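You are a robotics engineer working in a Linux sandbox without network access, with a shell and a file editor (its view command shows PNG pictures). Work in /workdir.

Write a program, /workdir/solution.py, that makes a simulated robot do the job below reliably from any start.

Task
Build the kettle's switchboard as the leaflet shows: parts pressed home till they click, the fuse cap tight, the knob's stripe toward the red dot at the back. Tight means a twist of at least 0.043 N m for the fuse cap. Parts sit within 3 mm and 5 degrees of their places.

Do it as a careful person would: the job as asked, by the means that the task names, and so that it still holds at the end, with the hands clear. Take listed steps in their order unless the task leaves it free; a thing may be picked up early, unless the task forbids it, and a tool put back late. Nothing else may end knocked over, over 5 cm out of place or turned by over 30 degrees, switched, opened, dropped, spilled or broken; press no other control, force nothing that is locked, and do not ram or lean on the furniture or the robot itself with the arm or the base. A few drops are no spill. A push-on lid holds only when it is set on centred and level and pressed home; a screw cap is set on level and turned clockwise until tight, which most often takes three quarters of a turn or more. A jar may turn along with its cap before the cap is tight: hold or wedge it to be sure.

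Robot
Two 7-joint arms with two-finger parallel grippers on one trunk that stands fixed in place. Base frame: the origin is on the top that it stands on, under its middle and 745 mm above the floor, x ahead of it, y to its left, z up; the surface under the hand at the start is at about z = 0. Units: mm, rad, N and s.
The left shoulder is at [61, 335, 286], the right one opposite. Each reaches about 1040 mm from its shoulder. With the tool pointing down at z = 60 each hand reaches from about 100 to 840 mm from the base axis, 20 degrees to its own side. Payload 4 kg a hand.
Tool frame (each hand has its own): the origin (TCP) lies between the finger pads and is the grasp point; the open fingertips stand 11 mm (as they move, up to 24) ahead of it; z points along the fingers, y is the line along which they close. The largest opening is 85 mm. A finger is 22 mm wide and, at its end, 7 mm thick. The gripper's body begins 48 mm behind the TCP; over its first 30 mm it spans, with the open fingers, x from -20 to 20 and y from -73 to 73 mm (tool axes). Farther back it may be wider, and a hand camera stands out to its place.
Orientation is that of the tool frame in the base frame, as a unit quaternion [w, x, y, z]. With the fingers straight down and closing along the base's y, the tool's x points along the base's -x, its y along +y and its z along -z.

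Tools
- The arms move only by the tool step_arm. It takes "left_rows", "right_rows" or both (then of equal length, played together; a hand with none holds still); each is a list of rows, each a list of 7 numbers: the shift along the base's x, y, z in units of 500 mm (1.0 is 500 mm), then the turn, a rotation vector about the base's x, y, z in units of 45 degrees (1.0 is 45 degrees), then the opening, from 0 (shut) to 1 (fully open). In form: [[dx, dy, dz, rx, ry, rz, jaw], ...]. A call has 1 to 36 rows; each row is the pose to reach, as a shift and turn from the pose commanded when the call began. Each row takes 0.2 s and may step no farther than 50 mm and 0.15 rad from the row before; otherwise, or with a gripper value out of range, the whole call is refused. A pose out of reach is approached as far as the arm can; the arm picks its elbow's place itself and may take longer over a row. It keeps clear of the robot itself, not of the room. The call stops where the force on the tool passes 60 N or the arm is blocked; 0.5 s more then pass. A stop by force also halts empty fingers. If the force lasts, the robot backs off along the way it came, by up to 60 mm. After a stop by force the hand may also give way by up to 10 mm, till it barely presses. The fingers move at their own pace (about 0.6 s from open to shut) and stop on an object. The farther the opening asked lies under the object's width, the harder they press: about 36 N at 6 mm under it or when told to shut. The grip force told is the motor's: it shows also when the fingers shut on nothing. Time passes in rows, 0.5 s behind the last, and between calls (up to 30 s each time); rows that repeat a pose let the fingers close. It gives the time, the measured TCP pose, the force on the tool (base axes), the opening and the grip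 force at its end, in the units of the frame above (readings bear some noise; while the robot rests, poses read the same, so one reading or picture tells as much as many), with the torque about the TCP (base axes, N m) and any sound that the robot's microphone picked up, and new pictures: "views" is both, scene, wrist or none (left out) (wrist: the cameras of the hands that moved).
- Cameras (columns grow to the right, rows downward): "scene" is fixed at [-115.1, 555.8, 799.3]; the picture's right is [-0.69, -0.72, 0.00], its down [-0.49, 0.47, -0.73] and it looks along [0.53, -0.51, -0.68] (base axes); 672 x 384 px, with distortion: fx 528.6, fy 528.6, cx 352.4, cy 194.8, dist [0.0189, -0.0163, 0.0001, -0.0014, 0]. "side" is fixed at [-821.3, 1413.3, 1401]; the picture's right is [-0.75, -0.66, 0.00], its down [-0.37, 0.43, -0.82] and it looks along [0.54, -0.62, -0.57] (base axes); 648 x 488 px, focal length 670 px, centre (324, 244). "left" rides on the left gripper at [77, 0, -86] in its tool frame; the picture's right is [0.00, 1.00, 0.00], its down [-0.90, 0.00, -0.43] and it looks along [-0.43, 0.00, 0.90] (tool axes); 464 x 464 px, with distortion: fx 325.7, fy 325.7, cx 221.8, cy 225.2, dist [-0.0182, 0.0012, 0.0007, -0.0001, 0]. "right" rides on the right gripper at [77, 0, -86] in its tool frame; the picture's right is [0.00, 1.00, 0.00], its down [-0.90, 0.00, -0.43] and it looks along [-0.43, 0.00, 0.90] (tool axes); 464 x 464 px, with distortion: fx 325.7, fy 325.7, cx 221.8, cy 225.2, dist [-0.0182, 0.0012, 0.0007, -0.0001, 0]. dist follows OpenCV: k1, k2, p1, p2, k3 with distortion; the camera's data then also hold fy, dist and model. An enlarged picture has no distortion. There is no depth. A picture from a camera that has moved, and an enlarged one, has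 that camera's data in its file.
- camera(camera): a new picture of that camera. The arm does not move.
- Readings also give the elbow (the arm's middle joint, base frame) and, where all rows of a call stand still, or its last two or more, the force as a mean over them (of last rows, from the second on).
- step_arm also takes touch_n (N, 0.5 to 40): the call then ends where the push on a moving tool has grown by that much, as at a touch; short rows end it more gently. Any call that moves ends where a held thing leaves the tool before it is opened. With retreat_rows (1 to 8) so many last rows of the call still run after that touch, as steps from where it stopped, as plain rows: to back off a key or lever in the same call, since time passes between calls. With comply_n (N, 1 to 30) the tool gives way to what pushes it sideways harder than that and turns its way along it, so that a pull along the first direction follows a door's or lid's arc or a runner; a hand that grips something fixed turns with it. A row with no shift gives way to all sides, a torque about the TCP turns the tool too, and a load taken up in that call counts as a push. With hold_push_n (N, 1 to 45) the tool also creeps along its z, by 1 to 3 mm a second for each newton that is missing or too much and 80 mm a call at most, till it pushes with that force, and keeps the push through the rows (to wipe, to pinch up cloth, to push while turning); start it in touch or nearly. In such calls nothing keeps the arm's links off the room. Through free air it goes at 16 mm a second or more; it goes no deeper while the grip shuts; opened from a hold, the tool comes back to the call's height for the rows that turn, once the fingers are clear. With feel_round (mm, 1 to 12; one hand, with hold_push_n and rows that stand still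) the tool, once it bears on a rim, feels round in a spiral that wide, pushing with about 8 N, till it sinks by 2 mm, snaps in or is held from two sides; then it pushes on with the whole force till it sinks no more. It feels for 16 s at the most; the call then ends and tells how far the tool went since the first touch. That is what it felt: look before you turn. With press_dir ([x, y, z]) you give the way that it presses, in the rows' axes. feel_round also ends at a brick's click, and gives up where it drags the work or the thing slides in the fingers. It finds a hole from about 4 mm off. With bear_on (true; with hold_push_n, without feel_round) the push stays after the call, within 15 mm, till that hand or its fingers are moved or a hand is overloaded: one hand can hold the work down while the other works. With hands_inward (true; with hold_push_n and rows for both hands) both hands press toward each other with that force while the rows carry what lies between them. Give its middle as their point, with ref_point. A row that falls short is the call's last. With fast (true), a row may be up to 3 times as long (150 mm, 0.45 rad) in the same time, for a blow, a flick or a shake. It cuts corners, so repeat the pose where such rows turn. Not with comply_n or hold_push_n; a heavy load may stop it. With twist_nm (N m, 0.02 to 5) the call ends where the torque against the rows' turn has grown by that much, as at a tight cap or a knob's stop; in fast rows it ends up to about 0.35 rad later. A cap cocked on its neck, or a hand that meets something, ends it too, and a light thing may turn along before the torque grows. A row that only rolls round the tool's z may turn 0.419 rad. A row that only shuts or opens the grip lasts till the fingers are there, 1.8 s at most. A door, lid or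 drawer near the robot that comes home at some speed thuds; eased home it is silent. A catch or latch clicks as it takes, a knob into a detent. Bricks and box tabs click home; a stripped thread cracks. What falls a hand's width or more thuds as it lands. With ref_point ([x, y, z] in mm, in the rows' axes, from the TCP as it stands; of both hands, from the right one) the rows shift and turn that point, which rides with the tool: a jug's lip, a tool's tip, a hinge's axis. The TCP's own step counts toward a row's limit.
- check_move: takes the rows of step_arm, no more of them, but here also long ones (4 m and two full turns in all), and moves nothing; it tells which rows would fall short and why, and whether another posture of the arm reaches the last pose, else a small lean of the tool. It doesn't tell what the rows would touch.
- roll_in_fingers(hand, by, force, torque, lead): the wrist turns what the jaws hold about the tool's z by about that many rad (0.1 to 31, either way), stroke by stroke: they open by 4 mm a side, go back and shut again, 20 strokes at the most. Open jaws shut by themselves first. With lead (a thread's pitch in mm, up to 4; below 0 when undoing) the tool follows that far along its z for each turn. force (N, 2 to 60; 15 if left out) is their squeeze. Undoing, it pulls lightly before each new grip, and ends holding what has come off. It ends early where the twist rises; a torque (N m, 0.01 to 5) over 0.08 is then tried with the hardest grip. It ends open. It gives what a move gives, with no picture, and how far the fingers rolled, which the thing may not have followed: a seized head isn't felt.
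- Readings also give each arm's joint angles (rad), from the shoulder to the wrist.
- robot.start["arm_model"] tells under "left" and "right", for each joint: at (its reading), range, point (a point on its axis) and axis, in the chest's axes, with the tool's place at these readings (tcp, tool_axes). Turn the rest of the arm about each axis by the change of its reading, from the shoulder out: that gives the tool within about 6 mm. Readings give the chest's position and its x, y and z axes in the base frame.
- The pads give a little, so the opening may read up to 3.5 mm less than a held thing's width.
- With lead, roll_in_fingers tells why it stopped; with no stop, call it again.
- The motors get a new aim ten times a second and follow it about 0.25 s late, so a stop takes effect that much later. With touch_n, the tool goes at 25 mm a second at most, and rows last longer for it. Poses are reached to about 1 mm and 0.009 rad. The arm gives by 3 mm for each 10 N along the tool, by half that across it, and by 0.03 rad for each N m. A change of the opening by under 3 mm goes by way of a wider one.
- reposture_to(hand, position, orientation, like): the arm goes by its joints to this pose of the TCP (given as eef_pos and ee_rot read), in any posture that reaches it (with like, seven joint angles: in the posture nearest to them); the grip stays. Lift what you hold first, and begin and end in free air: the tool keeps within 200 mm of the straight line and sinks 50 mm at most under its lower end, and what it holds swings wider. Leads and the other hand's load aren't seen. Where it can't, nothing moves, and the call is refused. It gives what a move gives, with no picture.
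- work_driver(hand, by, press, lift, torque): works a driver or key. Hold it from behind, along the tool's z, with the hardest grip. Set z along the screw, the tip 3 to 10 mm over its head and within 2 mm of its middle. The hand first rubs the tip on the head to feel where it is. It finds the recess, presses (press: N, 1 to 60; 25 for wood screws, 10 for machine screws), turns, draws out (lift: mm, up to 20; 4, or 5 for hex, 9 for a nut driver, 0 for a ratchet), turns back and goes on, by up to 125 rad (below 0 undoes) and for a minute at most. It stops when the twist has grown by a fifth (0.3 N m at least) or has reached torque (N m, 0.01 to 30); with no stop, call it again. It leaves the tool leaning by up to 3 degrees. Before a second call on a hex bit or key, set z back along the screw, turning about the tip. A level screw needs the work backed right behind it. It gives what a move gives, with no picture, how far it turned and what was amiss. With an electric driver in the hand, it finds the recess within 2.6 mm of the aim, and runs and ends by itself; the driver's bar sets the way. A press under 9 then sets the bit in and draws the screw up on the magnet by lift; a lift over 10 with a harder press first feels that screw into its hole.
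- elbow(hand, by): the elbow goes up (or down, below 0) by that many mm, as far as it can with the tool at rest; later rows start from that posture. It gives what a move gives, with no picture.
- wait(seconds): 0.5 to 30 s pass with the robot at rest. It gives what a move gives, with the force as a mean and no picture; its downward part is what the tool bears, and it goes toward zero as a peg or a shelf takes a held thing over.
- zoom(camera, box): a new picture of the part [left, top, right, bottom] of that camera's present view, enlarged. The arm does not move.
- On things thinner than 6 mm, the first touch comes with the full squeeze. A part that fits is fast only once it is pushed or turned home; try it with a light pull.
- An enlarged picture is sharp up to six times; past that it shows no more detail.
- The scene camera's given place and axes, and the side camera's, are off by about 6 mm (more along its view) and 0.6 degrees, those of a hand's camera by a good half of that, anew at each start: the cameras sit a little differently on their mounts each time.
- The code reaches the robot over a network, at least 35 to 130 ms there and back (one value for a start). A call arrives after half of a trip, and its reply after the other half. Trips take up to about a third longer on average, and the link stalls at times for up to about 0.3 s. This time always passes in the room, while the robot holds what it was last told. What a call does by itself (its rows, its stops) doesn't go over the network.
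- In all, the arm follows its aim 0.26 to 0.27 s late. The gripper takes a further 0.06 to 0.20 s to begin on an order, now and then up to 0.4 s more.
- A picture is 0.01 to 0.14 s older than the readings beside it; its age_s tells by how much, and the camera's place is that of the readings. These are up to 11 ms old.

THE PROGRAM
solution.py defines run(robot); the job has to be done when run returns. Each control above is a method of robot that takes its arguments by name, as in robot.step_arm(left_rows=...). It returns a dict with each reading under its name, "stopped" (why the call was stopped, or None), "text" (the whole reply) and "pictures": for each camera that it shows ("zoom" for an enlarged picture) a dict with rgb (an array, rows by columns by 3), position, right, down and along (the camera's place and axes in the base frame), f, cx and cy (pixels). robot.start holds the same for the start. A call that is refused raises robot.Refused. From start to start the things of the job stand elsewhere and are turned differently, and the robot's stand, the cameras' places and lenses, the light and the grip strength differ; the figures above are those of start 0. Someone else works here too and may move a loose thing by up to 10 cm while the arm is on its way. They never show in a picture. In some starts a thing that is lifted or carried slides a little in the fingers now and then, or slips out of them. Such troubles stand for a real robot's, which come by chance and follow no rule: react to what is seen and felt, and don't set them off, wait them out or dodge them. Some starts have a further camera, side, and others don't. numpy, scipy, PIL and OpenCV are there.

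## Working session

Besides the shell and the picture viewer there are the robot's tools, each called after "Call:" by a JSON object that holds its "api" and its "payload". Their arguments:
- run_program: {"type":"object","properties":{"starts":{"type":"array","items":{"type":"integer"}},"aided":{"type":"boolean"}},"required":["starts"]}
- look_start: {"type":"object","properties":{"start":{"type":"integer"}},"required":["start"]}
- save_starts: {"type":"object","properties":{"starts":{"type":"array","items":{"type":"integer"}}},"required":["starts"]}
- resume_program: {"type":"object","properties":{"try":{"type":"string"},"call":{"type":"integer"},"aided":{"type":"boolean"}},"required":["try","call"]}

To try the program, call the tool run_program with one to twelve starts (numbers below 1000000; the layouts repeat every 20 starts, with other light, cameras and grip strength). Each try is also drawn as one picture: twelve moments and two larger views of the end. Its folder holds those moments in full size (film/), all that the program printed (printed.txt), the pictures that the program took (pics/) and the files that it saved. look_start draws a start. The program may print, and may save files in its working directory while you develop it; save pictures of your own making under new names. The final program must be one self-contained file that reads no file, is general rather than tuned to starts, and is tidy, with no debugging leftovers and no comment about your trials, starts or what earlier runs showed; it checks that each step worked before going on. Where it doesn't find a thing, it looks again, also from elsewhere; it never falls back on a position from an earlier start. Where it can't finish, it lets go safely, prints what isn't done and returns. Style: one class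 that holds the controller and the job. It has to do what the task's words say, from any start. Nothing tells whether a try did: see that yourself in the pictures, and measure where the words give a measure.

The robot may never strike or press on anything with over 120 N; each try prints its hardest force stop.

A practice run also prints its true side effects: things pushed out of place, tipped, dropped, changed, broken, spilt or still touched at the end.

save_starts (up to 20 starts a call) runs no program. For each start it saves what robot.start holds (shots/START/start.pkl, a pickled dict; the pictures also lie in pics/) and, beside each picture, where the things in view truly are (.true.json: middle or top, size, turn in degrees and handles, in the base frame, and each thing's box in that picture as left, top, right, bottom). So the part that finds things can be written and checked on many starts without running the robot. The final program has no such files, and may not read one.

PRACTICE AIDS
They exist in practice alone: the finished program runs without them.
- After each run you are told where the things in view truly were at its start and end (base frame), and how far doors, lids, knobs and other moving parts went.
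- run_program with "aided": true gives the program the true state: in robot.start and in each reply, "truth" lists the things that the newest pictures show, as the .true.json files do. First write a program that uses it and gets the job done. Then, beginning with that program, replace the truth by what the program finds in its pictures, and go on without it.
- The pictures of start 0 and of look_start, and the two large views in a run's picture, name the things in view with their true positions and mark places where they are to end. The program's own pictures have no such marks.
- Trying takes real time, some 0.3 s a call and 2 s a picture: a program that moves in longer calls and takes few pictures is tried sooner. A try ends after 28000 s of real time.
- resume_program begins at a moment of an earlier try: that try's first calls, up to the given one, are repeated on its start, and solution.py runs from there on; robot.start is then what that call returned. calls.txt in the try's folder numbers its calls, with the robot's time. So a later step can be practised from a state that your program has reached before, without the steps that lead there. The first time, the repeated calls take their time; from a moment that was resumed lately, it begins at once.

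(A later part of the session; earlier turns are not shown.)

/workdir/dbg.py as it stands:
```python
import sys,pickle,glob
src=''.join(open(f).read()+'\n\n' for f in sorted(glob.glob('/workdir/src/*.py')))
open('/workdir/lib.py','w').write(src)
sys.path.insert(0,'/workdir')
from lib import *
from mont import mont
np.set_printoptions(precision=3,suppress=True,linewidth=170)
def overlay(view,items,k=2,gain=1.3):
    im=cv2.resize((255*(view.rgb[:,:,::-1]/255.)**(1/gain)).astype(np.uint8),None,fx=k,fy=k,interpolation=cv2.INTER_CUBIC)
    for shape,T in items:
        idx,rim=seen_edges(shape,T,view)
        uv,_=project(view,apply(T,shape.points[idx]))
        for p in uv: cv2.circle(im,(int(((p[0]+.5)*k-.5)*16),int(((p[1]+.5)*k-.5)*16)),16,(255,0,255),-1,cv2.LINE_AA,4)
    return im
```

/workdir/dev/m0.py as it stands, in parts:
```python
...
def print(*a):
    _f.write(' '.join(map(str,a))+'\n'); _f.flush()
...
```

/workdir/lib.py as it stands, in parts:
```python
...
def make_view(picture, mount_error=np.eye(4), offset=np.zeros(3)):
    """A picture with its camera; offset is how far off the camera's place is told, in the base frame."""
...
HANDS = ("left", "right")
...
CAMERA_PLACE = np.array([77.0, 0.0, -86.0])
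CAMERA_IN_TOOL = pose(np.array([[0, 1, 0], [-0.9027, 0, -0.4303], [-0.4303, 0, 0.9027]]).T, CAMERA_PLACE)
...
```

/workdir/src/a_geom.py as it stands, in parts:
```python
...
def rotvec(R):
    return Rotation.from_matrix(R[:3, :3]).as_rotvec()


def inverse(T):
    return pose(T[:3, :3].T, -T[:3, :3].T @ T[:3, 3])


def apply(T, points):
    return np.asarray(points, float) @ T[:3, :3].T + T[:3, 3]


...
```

View /tmp/m.png

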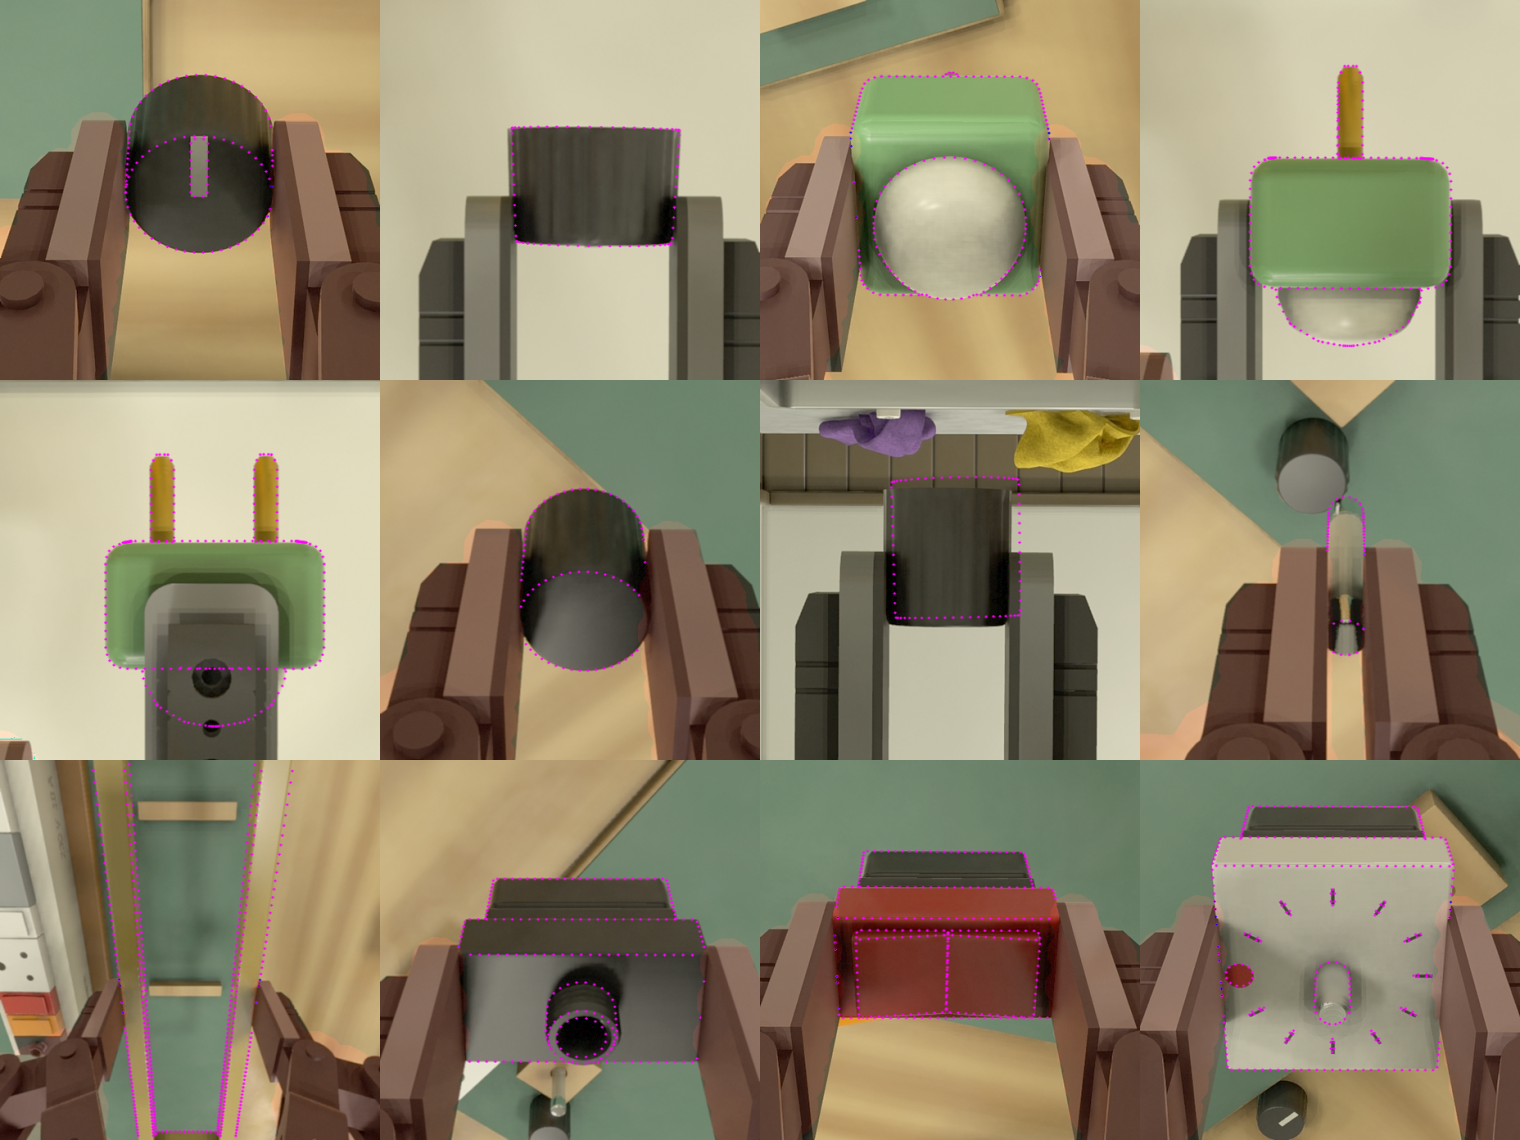

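```bash
cd /workdir; cat > /tmp/t.py <<'EOF'
import sys; sys.path.insert(0,'/tmp')
from r import *
for runs in (['009_start0','011_start0','012_start0'],['008_start1'],['008_start2'],['008_start8'],['008_start10'],['008_start11'],['008_start15']):
  L=sum((pickle.load(open(f'runs/{r}/log.pkl','rb')) for r in runs),[])
  for h in HANDS:
    E=[e for e in L if e['hand']==h]
    told=[make_view(e['pic']).told for e in E]
    d=np.array([t[:3,3]-apply(e['tool'],CAMERA_PLACE) for t,e in zip(told,E)])
    r=np.degrees([rotvec(t@inverse(e['tool']@CAMERA_IN_TOOL)) for t,e in zip(told,E)])
    print(runs[0],h,len(E),d.mean(0),d.std(0),r.mean(0),r.std(0))
    if len(E)>20:
      A=np.vstack([np.c_[np.eye(3),e['tool'][:3,:3]] for e in E])
      for y in (d,r):
        x=np.linalg.lstsq(A,y.ravel(),rcond=None)[0]; print('    ',x,(y.ravel()-A@x).reshape(-1,3).std(0))
EOF
python3 /tmp/t.py
```

```text
009_start0 left 56 [-0.105  0.291 -0.214] [0.194 0.178 0.176] [-0.009 -0.001  0.013] [0.043 0.045 0.04 ]
     [-0.09   0.15  -0.473 -0.201 -0.056 -0.249] [0.158 0.166 0.173]
     [-0.01   0.009  0.034  0.01   0.003  0.022] [0.043 0.044 0.04 ]
009_start0 right 46 [ 0.653 -0.442  1.407] [0.174 0.184 0.216] [-0.016  0.011  0.029] [0.048 0.042 0.048]
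     [ 0.697 -0.409  1.275 -0.159 -0.064 -0.111] [0.149 0.154 0.208]
     [-0.015  0.018  0.007 -0.006  0.001 -0.023] [0.049 0.04  0.048]
008_start1 left 4 [ 0.142  0.429 -0.156] [0.176 0.327 0.066] [-0.042  0.049 -0.049] [0.049 0.029 0.047]
008_start1 right 4 [ 0.484 -0.526  1.339] [0.168 0.489 0.092] [ 0.024  0.081 -0.014] [0.114 0.059 0.034]
008_start2 left 4 [ 0.377 -0.032  0.09 ] [0.178 0.124 0.211] [-0.016  0.061  0.01 ] [0.059 0.025 0.028]
008_start2 right 4 [ 1.061 -0.308  1.308] [0.115 0.013 0.179] [-0.005  0.036  0.009] [0.032 0.047 0.039]
008_start8 left 4 [ 0.121  0.037 -0.199] [0.121 0.139 0.103] [-0.069  0.052 -0.075] [0.052 0.045 0.048]
008_start8 right 4 [0.421 0.82  1.453] [0.099 0.653 0.117] [ 0.063  0.009 -0.069] [0.122 0.03  0.067]
008_start10 left 4 [ 0.468 -0.239 -0.257] [0.147 0.348 0.186] [-0.05   0.135 -0.058] [0.051 0.018 0.03 ]
008_start10 right 4 [-0.579  0.044  1.671] [0.232 0.277 0.081] [-0.036  0.167 -0.013] [0.032 0.043 0.02 ]
008_start11 left 4 [ 0.194  0.195 -0.165] [0.187 0.186 0.225] [-0.085  0.035  0.011] [0.067 0.024 0.048]
008_start11 right 4 [0.99  0.034 1.282] [0.184 0.308 0.152] [-0.015  0.022 -0.012] [0.08  0.039 0.065]
008_start15 left 4 [ 0.079 -0.108 -0.162] [0.044 0.187 0.057] [-0.063  0.009  0.058] [0.019 0.026 0.053]
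008_start15 right 4 [-0.187  0.578  1.498] [0.095 0.416 0.087] [-0.052  0.007  0.043] [0.144 0.012 0.022]
```

```bash
cd /workdir && ls && wc -l src/*.py dev/*.py && cat src/a_geom.py
```

```text
build_dev.sh
dbg.py
dev
lib.py
meas.py
mont.py
pics
plot_layouts.py
runs
shots
solution.py
src
start0
truth.py
  163 src/a_geom.py
   90 src/b_things.py
  148 src/c_pictures.py
  156 src/d_arm.py
   49 dev/base.py
   27 dev/e1.py
   38 dev/e10.py
   33 dev/e11.py
   26 dev/e2.py
   31 dev/e3.py
    8 dev/e4.py
   53 dev/e5.py
   39 dev/e6.py
   57 dev/e7.py
   52 dev/e8.py
   31 dev/e9.py
   21 dev/h7.py
   60 dev/m0.py
 1082 total
import itertools
import re
from types import SimpleNamespace

import cv2
import numpy as np
from scipy.optimize import least_squares, linear_sum_assignment
from scipy.spatial import ConvexHull
from scipy.spatial.transform import Rotation

# ---------------------------------------------------------------- poses (4 x 4, mm)

EX, EY, EZ = np.eye(3)


def unit(v):
    v = np.asarray(v, float)
    return v / (np.linalg.norm(v, axis=-1, keepdims=True) + 1e-12)


def pose(rotation=None, position=(0, 0, 0)):
    T = np.eye(4)
    if rotation is not None:
        T[:3, :3] = rotation
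    T[:3, 3] = position
    return T


def shift(x=0.0, y=0.0, z=0.0):
    return pose(None, (x, y, z))


def turn(axis, degrees):
    return pose(Rotation.from_rotvec(unit(axis) * np.radians(degrees)).as_matrix())


def twist(v):
    """The pose for a rotation vector followed by a shift."""
    return pose(cv2.Rodrigues(np.array(v[:3], float))[0], v[3:])


def rotvec(R):
    return Rotation.from_matrix(R[:3, :3]).as_rotvec()


def inverse(T):
    return pose(T[:3, :3].T, -T[:3, :3].T @ T[:3, 3])


def apply(T, points):
    return np.asarray(points, float) @ T[:3, :3].T + T[:3, 3]


def angle_between(a, b):
    return float(np.degrees(np.arccos(np.clip(unit(a) @ unit(b), -1, 1))))


def gap(A, B):
    """How far two poses lie apart: mm and degrees."""
    return float(np.linalg.norm(A[:3, 3] - B[:3, 3])), float(np.degrees(np.linalg.norm(rotvec(A @ inverse(B)))))


# ---------------------------------------------------------------- shapes: convex solids and the marks drawn on them

COLOURS = ("black", "white", "grey", "red", "orange", "green", "gold", "brown", "mat", "any")


def block(width, depth, low, high, x=0.0, y=0.0):
    return np.array([(x + i * width / 2, y + k * depth / 2, z) for i in (-1, 1) for k in (-1, 1) for z in (low, high)])


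def ring(diameter, z, x=0.0, y=0.0, sides=24):
    a = np.arange(sides) * 2 * np.pi / sides
    return np.c_[x + diameter / 2 * np.cos(a), y + diameter / 2 * np.sin(a), np.full(sides, float(z))]


def lathe(*profile, x=0.0, y=0.0, sides=24):
    """A round solid through the given (diameter, height) pairs."""
    return np.vstack([ring(diameter, z, x, y, sides) for diameter, z in profile])


def outline(width, depth, z, x=0.0, y=0.0):
    return np.array([(x + i * width / 2, y + k * depth / 2, z) for i, k in ((-1, -1), (1, -1), (1, 1), (-1, 1))])


def planes_of(points):
    equations = ConvexHull(points).equations
    return equations[np.unique(np.round(equations, 5) + 0.0, axis=0, return_index=True)[1]]


def moved_planes(T, plane_sets):
    back = inverse(T)
    return [planes @ back for planes in plane_sets]


def edge_samples(solids, marks, spacing):
    """Rows of place, direction, the normals on either side, length, and 0 / 1 / 2 for a crease, a rounding, a mark."""
    rows = []

    def add(a, b, first, second, kind):
        length = np.linalg.norm(b - a)
        count = max(1, round(length / spacing))
        for t in (np.arange(count) + 0.5) / count:
            rows.append([*(a + t * (b - a)), *((b - a) / length), *first, *second, length / count, kind])

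    for points, _ in solids:
        hull = ConvexHull(points)
        for i, (corners, neighbours) in enumerate(zip(hull.simplices, hull.neighbors)):
            for opposite, k in enumerate(neighbours):
                first, second = hull.equations[i, :3], hull.equations[k, :3]
                if k > i and first @ second < 0.9999:
                    add(*points[np.delete(corners, opposite)], first, second, first @ second > 0.45)
    for points, normal, _ in marks:
        for a, b in zip(points, np.roll(points, -1, axis=0)):
            add(a, b, normal, normal, 2)
    return np.array(rows)


def skin_samples(solids, marks, spacing):
    """Rows of place, normal, area and colour, spread evenly over the surfaces."""
    rows = []
    for points, colour in solids:
        hull = ConvexHull(points)
        a, b, c = points[hull.simplices].transpose(1, 0, 2)
        areas = np.linalg.norm(np.cross(b - a, c - a), axis=1) / 2
        count = max(12, int(areas.sum() / spacing ** 2))
        steps = np.arange(count) + 0.5
        face = np.searchsorted(np.cumsum(areas), steps / count * areas.sum())
        u, v = np.sqrt(steps * 0.7548777 % 1)[:, None], (steps * 0.5698403 % 1)[:, None]
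        places = (1 - u) * a[face] + u * (1 - v) * b[face] + u * v * c[face]
        rows.append(np.c_[places, hull.equations[face, :3], np.tile((areas.sum() / count, COLOURS.index(colour)), (count, 1))])
    rows = np.vstack(rows)
    for points, normal, colour in marks:
        if colour:
            prism = planes_of(np.vstack([points - 0.5 * normal, points + 0.5 * normal]))
            rows[(rows[:, :3] @ prism[:, :3].T + prism[:, 3]).max(1) < 0, 7] = COLOURS.index(colour)
    return rows


def make_shape(solids, marks=(), spacing=1.5):
    """A shape from convex solids (points, colour) and closed marks (points, normal, colour) that lie on them."""
    edges, skin = edge_samples(solids, marks, spacing), skin_samples(solids, marks, 1.8 * spacing)
    corners = np.vstack([points for points, _ in solids])
    return SimpleNamespace(points=edges[:, :3], tangents=edges[:, 3:6], first=edges[:, 6:9], second=edges[:, 9:12],
                           length=edges[:, 12], rounded=edges[:, 13] == 1, mark=edges[:, 13] == 2,
                           skin=skin[:, :3], normals=skin[:, 3:6], area=skin[:, 6], colour=skin[:, 7].astype(int),
                           solids=solids, marks=marks, planes=[planes_of(points) for points, _ in solids],
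                           corners=corners[ConvexHull(corners).vertices], middle=(corners.min(0) + corners.max(0)) / 2,
                           size=np.ptp(corners, axis=0))


def hidden(points, eye, plane_sets, clearance=0.25):
    """Which points the convex solids hide from the eye."""
    rays = eye - points
    covered = np.zeros(len(points), bool)
    for planes in plane_sets:
        height = points @ planes[:, :3].T + planes[:, 3] + clearance
        slope = rays @ planes[:, :3].T
        t = -height / np.where(np.abs(slope) < 1e-9, 1e-9, slope)
        enter = np.where(slope < 0, t, 0).max(1)
        leave = np.where(slope >= 0, t, 1).min(1)
        covered |= np.maximum(enter, 0) < np.minimum(leave, 1)
    return covered
```

```bash
cd /workdir && cat src/b_things.py src/c_pictures.py
```

```text
# ---------------------------------------------------------------- the things of the job
# Each thing's own axes: x along the switchboard, y toward its back, z up.

BOARD_TOP, CASE_TOP = 9.0, 59.0
SLOTS = ((-100.8, 22), (-78.2, 22), (-55.6, 22), (-22.0, 44), (11.6, 22), (45.2, 44), (89.8, 44))
CASE = make_shape([(block(280, 104, -50, -40), "brown"), (block(248, 66, -40, 0), "white")],
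                  [(outline(width - 3.4, 34.6, 0, x), EZ, "any") for x, width in SLOTS], spacing=3)
FUSE_STAND, LIGHT_STAND, FRAME_REST = shift(-310, 95), shift(320, 92), shift(0, -85, 10)
BOARD = make_shape([(block(740, 300, -BOARD_TOP, 0), "mat"), (block(28, 28, 0, 12, *FUSE_STAND[:2, 3]), "any"),
                    (block(48, 40, 0, 18, *LIGHT_STAND[:2, 3]), "any"),
                    *[(block(12, 70, 0, 10, x, FRAME_REST[1, 3]), "any") for x in (-80, 80)]], spacing=6)
LEAFLET = make_shape([(np.array([(x, y, z) for x in (-210, 210) for y, z in ((0, 0), (124, 265), (128, 263), (6, 0))]),
                       "white")], spacing=8)
LEAFLET_ROOM = np.array([(x, y, z) for x in (-210, 210) for y, z in ((0, 0), (124, 265), (130, 265), (195, 0))])


def module(width, colour, solids=(), marks=()):
    """A flange on a black body with a brass clip at either end."""
    body = np.vstack([block(width - 6.4, 31.6, 0, 0), block(width - 4, 34, 1.2, 20)])
    clips = [(np.array([(x, side * 17.0, z) for x, z in ((-3.1, 3), (3.1, 3), (3.1, 12), (-3.1, 12))]), side * EY, "any")
             for side in (-1, 1)]
    return make_shape([(body, "black"), (block(width, 40, 20, 31), colour), *solids], [*clips, *marks])


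def rocker(colour):
    return [(np.vstack([block(17, 0, 31, 32.4), block(17, 0, 31, 34, y=y)]), colour) for y in (-16, 16)]


def holes(*places):
    return [(ring(diameter, 31, x, y, 16), EZ, "any") for diameter, x, y in places]


def dial():
    ticks = [(apply(turn(EZ, angle), outline(0.6, 3.1, 31, 0, 16)), EZ, None) for angle in range(30, 360, 30)]
    return [(ring(5, 31, 0, 16.6, 12), EZ, "red"), *ticks]


def rounded_box(width, depth, low, high, radius):
    inset = [(0, 1, 1), (1, 0, 1), (1, 1, 0), (0.3, 0.3, 1), (0.3, 1, 0.3), (1, 0.3, 0.3)]
    return np.vstack([block(width - 2 * radius * i, depth - 2 * radius * k, low + radius * n, high - radius * n)
                      for i, k, n in inset])


def make_part(name, shape, seat, band, entry, release, press, folds=2, is_round=False, weight_at=None):
    """
    seat: its place in the case's axes; band: the heights between which it is gripped;
    entry, release: how far over its seat it meets its guide, and where it may be let go;
    press: the opening and height of the fingertips that press it home; folds: how many turns of it fit (0: any).
    """
    return SimpleNamespace(name=name, shape=shape, seat=seat, band=band, entry=entry, release=release, press=press,
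                           folds=folds, is_round=is_round, weight_at=np.array([0, 0, weight_at or shape.middle[2]]))


def slot_part(name, slot, shape, top=31.0, folds=2):
    return make_part(name, shape, shift(SLOTS[slot][0], 0, -20), (20, 31), 20, (8, 11.5), (22, top), folds, weight_at=17)


PARTS = {part.name: part for part in (
    slot_part("fuse holder", 0, module(22, "black", [(lathe((11.4, 31), (11.4, 37), (10.6, 38)), "black")],
                                       [(ring(8, 38, sides=16), EZ, None)])),
    slot_part("pilot lamp", 1, module(22, "orange", [(block(16, 30, 31, 33), "orange")]), 33),
    slot_part("red switch", 2, module(22, "red", rocker("red")), 33.7),
    slot_part("three-pin socket", 3, module(44, "white", marks=holes((7.4, 0, 11), (5.5, -9.5, -8), (5.5, 9.5, -8))), folds=1),
    slot_part("white switch", 4, module(22, "white", rocker("white")), 33.7),
    slot_part("two-pin socket", 5, module(44, "grey", marks=holes((5.9, -9.5, 0), (5.9, 9.5, 0)))),
    slot_part("timer unit", 6, module(44, "white", [(lathe((6, 31), (6, 40.5), (4, 42), sides=12), "any")], dial()), folds=1),
    make_part("cover frame", make_shape([*[(block(246, 9.4, 0, 9, y=y), "gold") for y in (-25.3, 25.3)],
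                                         *[(block(10.4, 41.2, 0, 9, x=x), "gold") for x in (-117.8, 117.8)]], spacing=3),
              shift(), (0, 9), 11, (3,), (45, 9)),
    make_part("fuse", make_shape([(lathe((6, 0), (6, 35), sides=16), "any")], [(ring(6.1, z, sides=16), EZ, None) for z in ()], spacing=1),
              shift(SLOTS[0][0], 0, -6.7), (0, 35), 24.7, (4, 9), None, 0, True),
    make_part("fuse cap", make_shape([(lathe((20, 0), (19.6, 21)), "black")], [(ring(12.6, 0), -EZ, None)]),
              shift(SLOTS[0][0], 0, 11), (0, 21), 17.3, (3,), None, 0, True),
    make_part("timer knob", make_shape([(lathe((25.3, 0), (23.5, 17)), "black")], [(outline(2.6, 11, 17, 0, 5.6), EZ, "white")]),
              shift(SLOTS[6][0], 0, 11.3), (0, 17), 10.7, (2.5,), (0, 17), 1, True),
    make_part("night light", make_shape([(rounded_box(38, 34, 16, 38, 3), "green"),
                                         (lathe((27, 38), (26, 42), (21.5, 46), (12, 49), (3, 50)), "white"),
                                         *[(lathe((2.4, 0), (4.2, 2), (4.2, 16), x=x, sides=8), "any") for x in (-9.5, 9.5)]]),
              shift(SLOTS[5][0], 0, -5), (16, 38), 16, (7,), (0, 50), weight_at=29))}


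def assembly(names):
    """The case with these parts in their places, as one shape."""
    solids, marks = list(CASE.solids), list(CASE.marks)
    for part in map(PARTS.get, names):
        solids += [(apply(part.seat, points), colour) for points, colour in part.shape.solids
                   if apply(part.seat, points)[:, 2].max() > 0.5]
        marks += [(apply(part.seat, points), normal, colour) for points, normal, colour in part.shape.marks
                  if normal[2] > 0.5]
    return make_shape(solids, marks, spacing=3)
# ---------------------------------------------------------------- pictures

def make_view(picture, mount_error=np.eye(4), offset=np.zeros(3)):
    """A picture with its camera; offset is how far off the camera's place is told, in the base frame."""
    u, _, vt = np.linalg.svd(np.c_[picture["right"], picture["down"], picture["along"]])
    told = pose(u @ vt, picture["position"] - offset)
    rgb = np.ascontiguousarray(picture["rgb"])
    tone = cv2.GaussianBlur(np.sqrt(rgb.astype(np.float32) + 6) * 16, (0, 0), 0.8)
    return SimpleNamespace(rgb=rgb, tone=tone, told=told, T=told @ mount_error, f=float(picture["f"]),
                           centre=np.array([picture["cx"], picture["cy"]], float), size=np.array(rgb.shape[1::-1]),
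                           robot_depth=np.full(rgb.shape[:2], 1e4, np.float32))


def project(view, points):
    local = (np.asarray(points, float) - view.T[:3, 3]) @ view.T[:3, :3]
    depth = np.maximum(local[..., 2:], 1.0)
    return view.centre + view.f * local[..., :2] / depth, depth[..., 0]


def sight_lines(view, pixels):
    pixels = np.asarray(pixels, float)
    local = np.concatenate([(pixels - view.centre) / view.f, np.ones(pixels.shape[:-1] + (1,))], -1)
    return unit(local @ view.T[:3, :3].T)


def on_level(view, pixels, z):
    rays = sight_lines(view, pixels)
    return view.T[:3, 3] + rays * ((z - view.T[2, 3]) / np.minimum(rays[..., 2:], -0.05))


def in_picture(view, pixels, margin=2):
    return ((pixels >= margin) & (pixels <= view.size - 1 - margin)).all(-1)


def sample(image, pixels):
    grid = np.ascontiguousarray(pixels, np.float32).reshape(len(pixels), -1, 2)
    values = cv2.remap(image, grid, None, cv2.INTER_LINEAR, borderMode=cv2.BORDER_REPLICATE)
    return values.reshape(pixels.shape[:-1] + image.shape[2:])


def mask_robot(view, spheres):
    """Note for each pixel how near the camera the robot's own body is."""
    local = (spheres[:, :3] - view.T[:3, 3]) @ view.T[:3, :3]
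    for centre, radius in sorted(zip(local, spheres[:, 3] * 1.06 + 0.8), key=lambda item: -item[0][2]):
        distance = np.linalg.norm(centre)
        if distance > 1.2 * radius:
            side = unit(np.cross(centre, EX + 0.3 * EY))
            rim = centre + ring(2 * radius * distance / np.sqrt(distance ** 2 - radius ** 2), 0, sides=12)[:, :2] @ [
                side, np.cross(unit(centre), side)]
            if rim[:, 2].min() > 5:
                pixels = np.clip(view.centre + view.f * rim[:, :2] / rim[:, 2:], -2e4, 2e4)
                cv2.fillConvexPoly(view.robot_depth, np.round(pixels).astype(np.int32), float(centre[2] - radius))


def in_sight(view, points, screens=()):
    pixels, depth = project(view, points)
    column, row = np.clip(np.round(pixels), 0, view.size - 1).astype(int).T
    return (in_picture(view, pixels, 3) & (depth < view.robot_depth[row, column])
            & ~hidden(points, view.T[:3, 3], screens, 0.0))


def facing_edges(shape, eye):
    """The edge samples that show from the eye (in the shape's axes), and how plain each should be."""
    rays = eye - shape.points
    first, second = (rays * shape.first).sum(1) > 0, (rays * shape.second).sum(1) > 0
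    index = np.flatnonzero(np.where(shape.rounded, first ^ second, first | second))
    index = index[~hidden(shape.points[index], eye, shape.planes)]
    return index, np.where((first ^ second)[index] | shape.mark[index], 1.0, 0.4)


def seen_edges(shape, T, view, screens=()):
    index, plain = facing_edges(shape, apply(inverse(T), view.T[:3, 3]))
    keep = in_sight(view, apply(T, shape.points[index]), screens)
    return index[keep], plain[keep]


def match_edges(shape, T, view, index, reach):
    """Look across each predicted edge, up to reach mm, for the likeliest edge in the picture."""
    world = apply(T, shape.points[index])
    pixels, depth = project(view, world)
    along = project(view, world + 0.1 * shape.tangents[index] @ T[:3, :3].T)[0] - pixels
    scale = view.f / np.median(depth)
    weight = shape.length[index] * np.minimum(1, np.linalg.norm(along, axis=1) / (0.1 * scale))
    along = unit(along)
    across = along[:, ::-1] * (-1, 1)
    span = int(np.ceil(reach * scale)) + 2
    steps = np.arange(-span - 1, span + 2)
    grid = (pixels[:, None, None] + steps[:, None, None] * across[:, None, None]
            + np.array([-1.5, 0, 1.5])[:, None] * along[:, None, None])
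    tone = sample(view.tone, grid)
    profile = tone.mean(2)
    slope = np.linalg.norm(profile[:, 2:] - profile[:, :-2], axis=2) / 2
    drift = np.linalg.norm(tone[:, 1:-1, 2] - tone[:, 1:-1, 0], axis=2) / 3
    inner = slope[:, 1:-1]
    peak = (inner >= slope[:, :-2]) & (inner > slope[:, 2:]) & (drift[:, 1:-1] < 0.7 * inner)
    strength = peak * inner ** 2 / (inner ** 2 + 25)
    best = (strength * np.exp(-0.5 * (steps[2:-2] / (0.6 * span)) ** 2)).argmax(1)
    rows = np.arange(len(best))
    before, at, after = (slope[rows, best + k] for k in range(3))
    offset = steps[2:-2][best] + np.clip(0.5 * (before - after) / np.minimum(before - 2 * at + after, -1e-6), -0.5, 0.5)
    return SimpleNamespace(world=world, pixels=pixels, across=across, offset=offset, depth=depth, scale=scale,
                           strength=strength[rows, best], weight=weight, index=index)


FREE, LEVEL = (0.02,) * 6, (30, 30, 0.02, 0.02, 0.02, 30)


def fit_pose(shape, T, views, reaches=(3, 2, 1.2, 0.8, 0.5), stiffness=FREE, screens=(), axes=np.eye(3), start=None):
    """Move a shape till its edges lie on those in the views; stiffness holds back its turn and shift in these axes."""
    start = T if start is None else start
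    spring = np.kron(np.eye(2), axes) * np.array(stiffness, float) * (20, 20, 20, 1, 1, 1)
    spring = spring @ spring.T
    for reach in reaches:
        middle = apply(T, shape.middle)
        slopes, errors, weights = [], [], []
        for view in views:
            index, plain = seen_edges(shape, T, view, screens)
            if len(index) > 2:
                m = match_edges(shape, T, view, index, reach)
                tilt = ((m.pixels - view.centre) * m.across).sum(1) / view.f
                push = np.c_[m.across, -tilt] @ view.T[:3, :3].T
                slopes.append(np.c_[np.cross(m.world - middle, push), push])
                errors.append(m.offset * m.depth / view.f)
                weights.append(m.strength * m.weight * np.sqrt(plain) * min(1, m.scale / 4))
        if not slopes:
            break
        J, error, weight = np.vstack(slopes), np.concatenate(errors), np.concatenate(weights)
        gone = np.r_[rotvec(T[:3, :3] @ start[:3, :3].T), middle - apply(start, shape.middle)]
        step = np.zeros(6)
        for width in (0.6, 0.4, 0.25, 0.2):
            w = weight / (1 + ((error - J @ step) / (width * reach)) ** 2) ** 2
            step = np.linalg.solve(J.T @ (J * w[:, None]) + spring + np.diag((40, 40, 40, 0.1, 0.1, 0.1)),
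                                   J.T @ (w * error) - spring @ gone)
        T = pose(None, middle) @ twist(step) @ pose(None, -middle) @ T
    return T


def edge_support(shape, T, views, tolerance=0.35, screens=()):
    """The share of the predicted edges that the views confirm, and the length that was looked at."""
    found = total = 0.0
    for view in views:
        index, plain = seen_edges(shape, T, view, screens)
        if len(index) > 2:
            m = match_edges(shape, T, view, index, tolerance)
            width = max(tolerance * m.scale, 0.8)
            found += (m.weight * plain * m.strength * np.exp(-0.5 * (m.offset / width) ** 2)).sum()
            total += (m.weight * plain).sum()
    return found / (total + 1e-6), total
```

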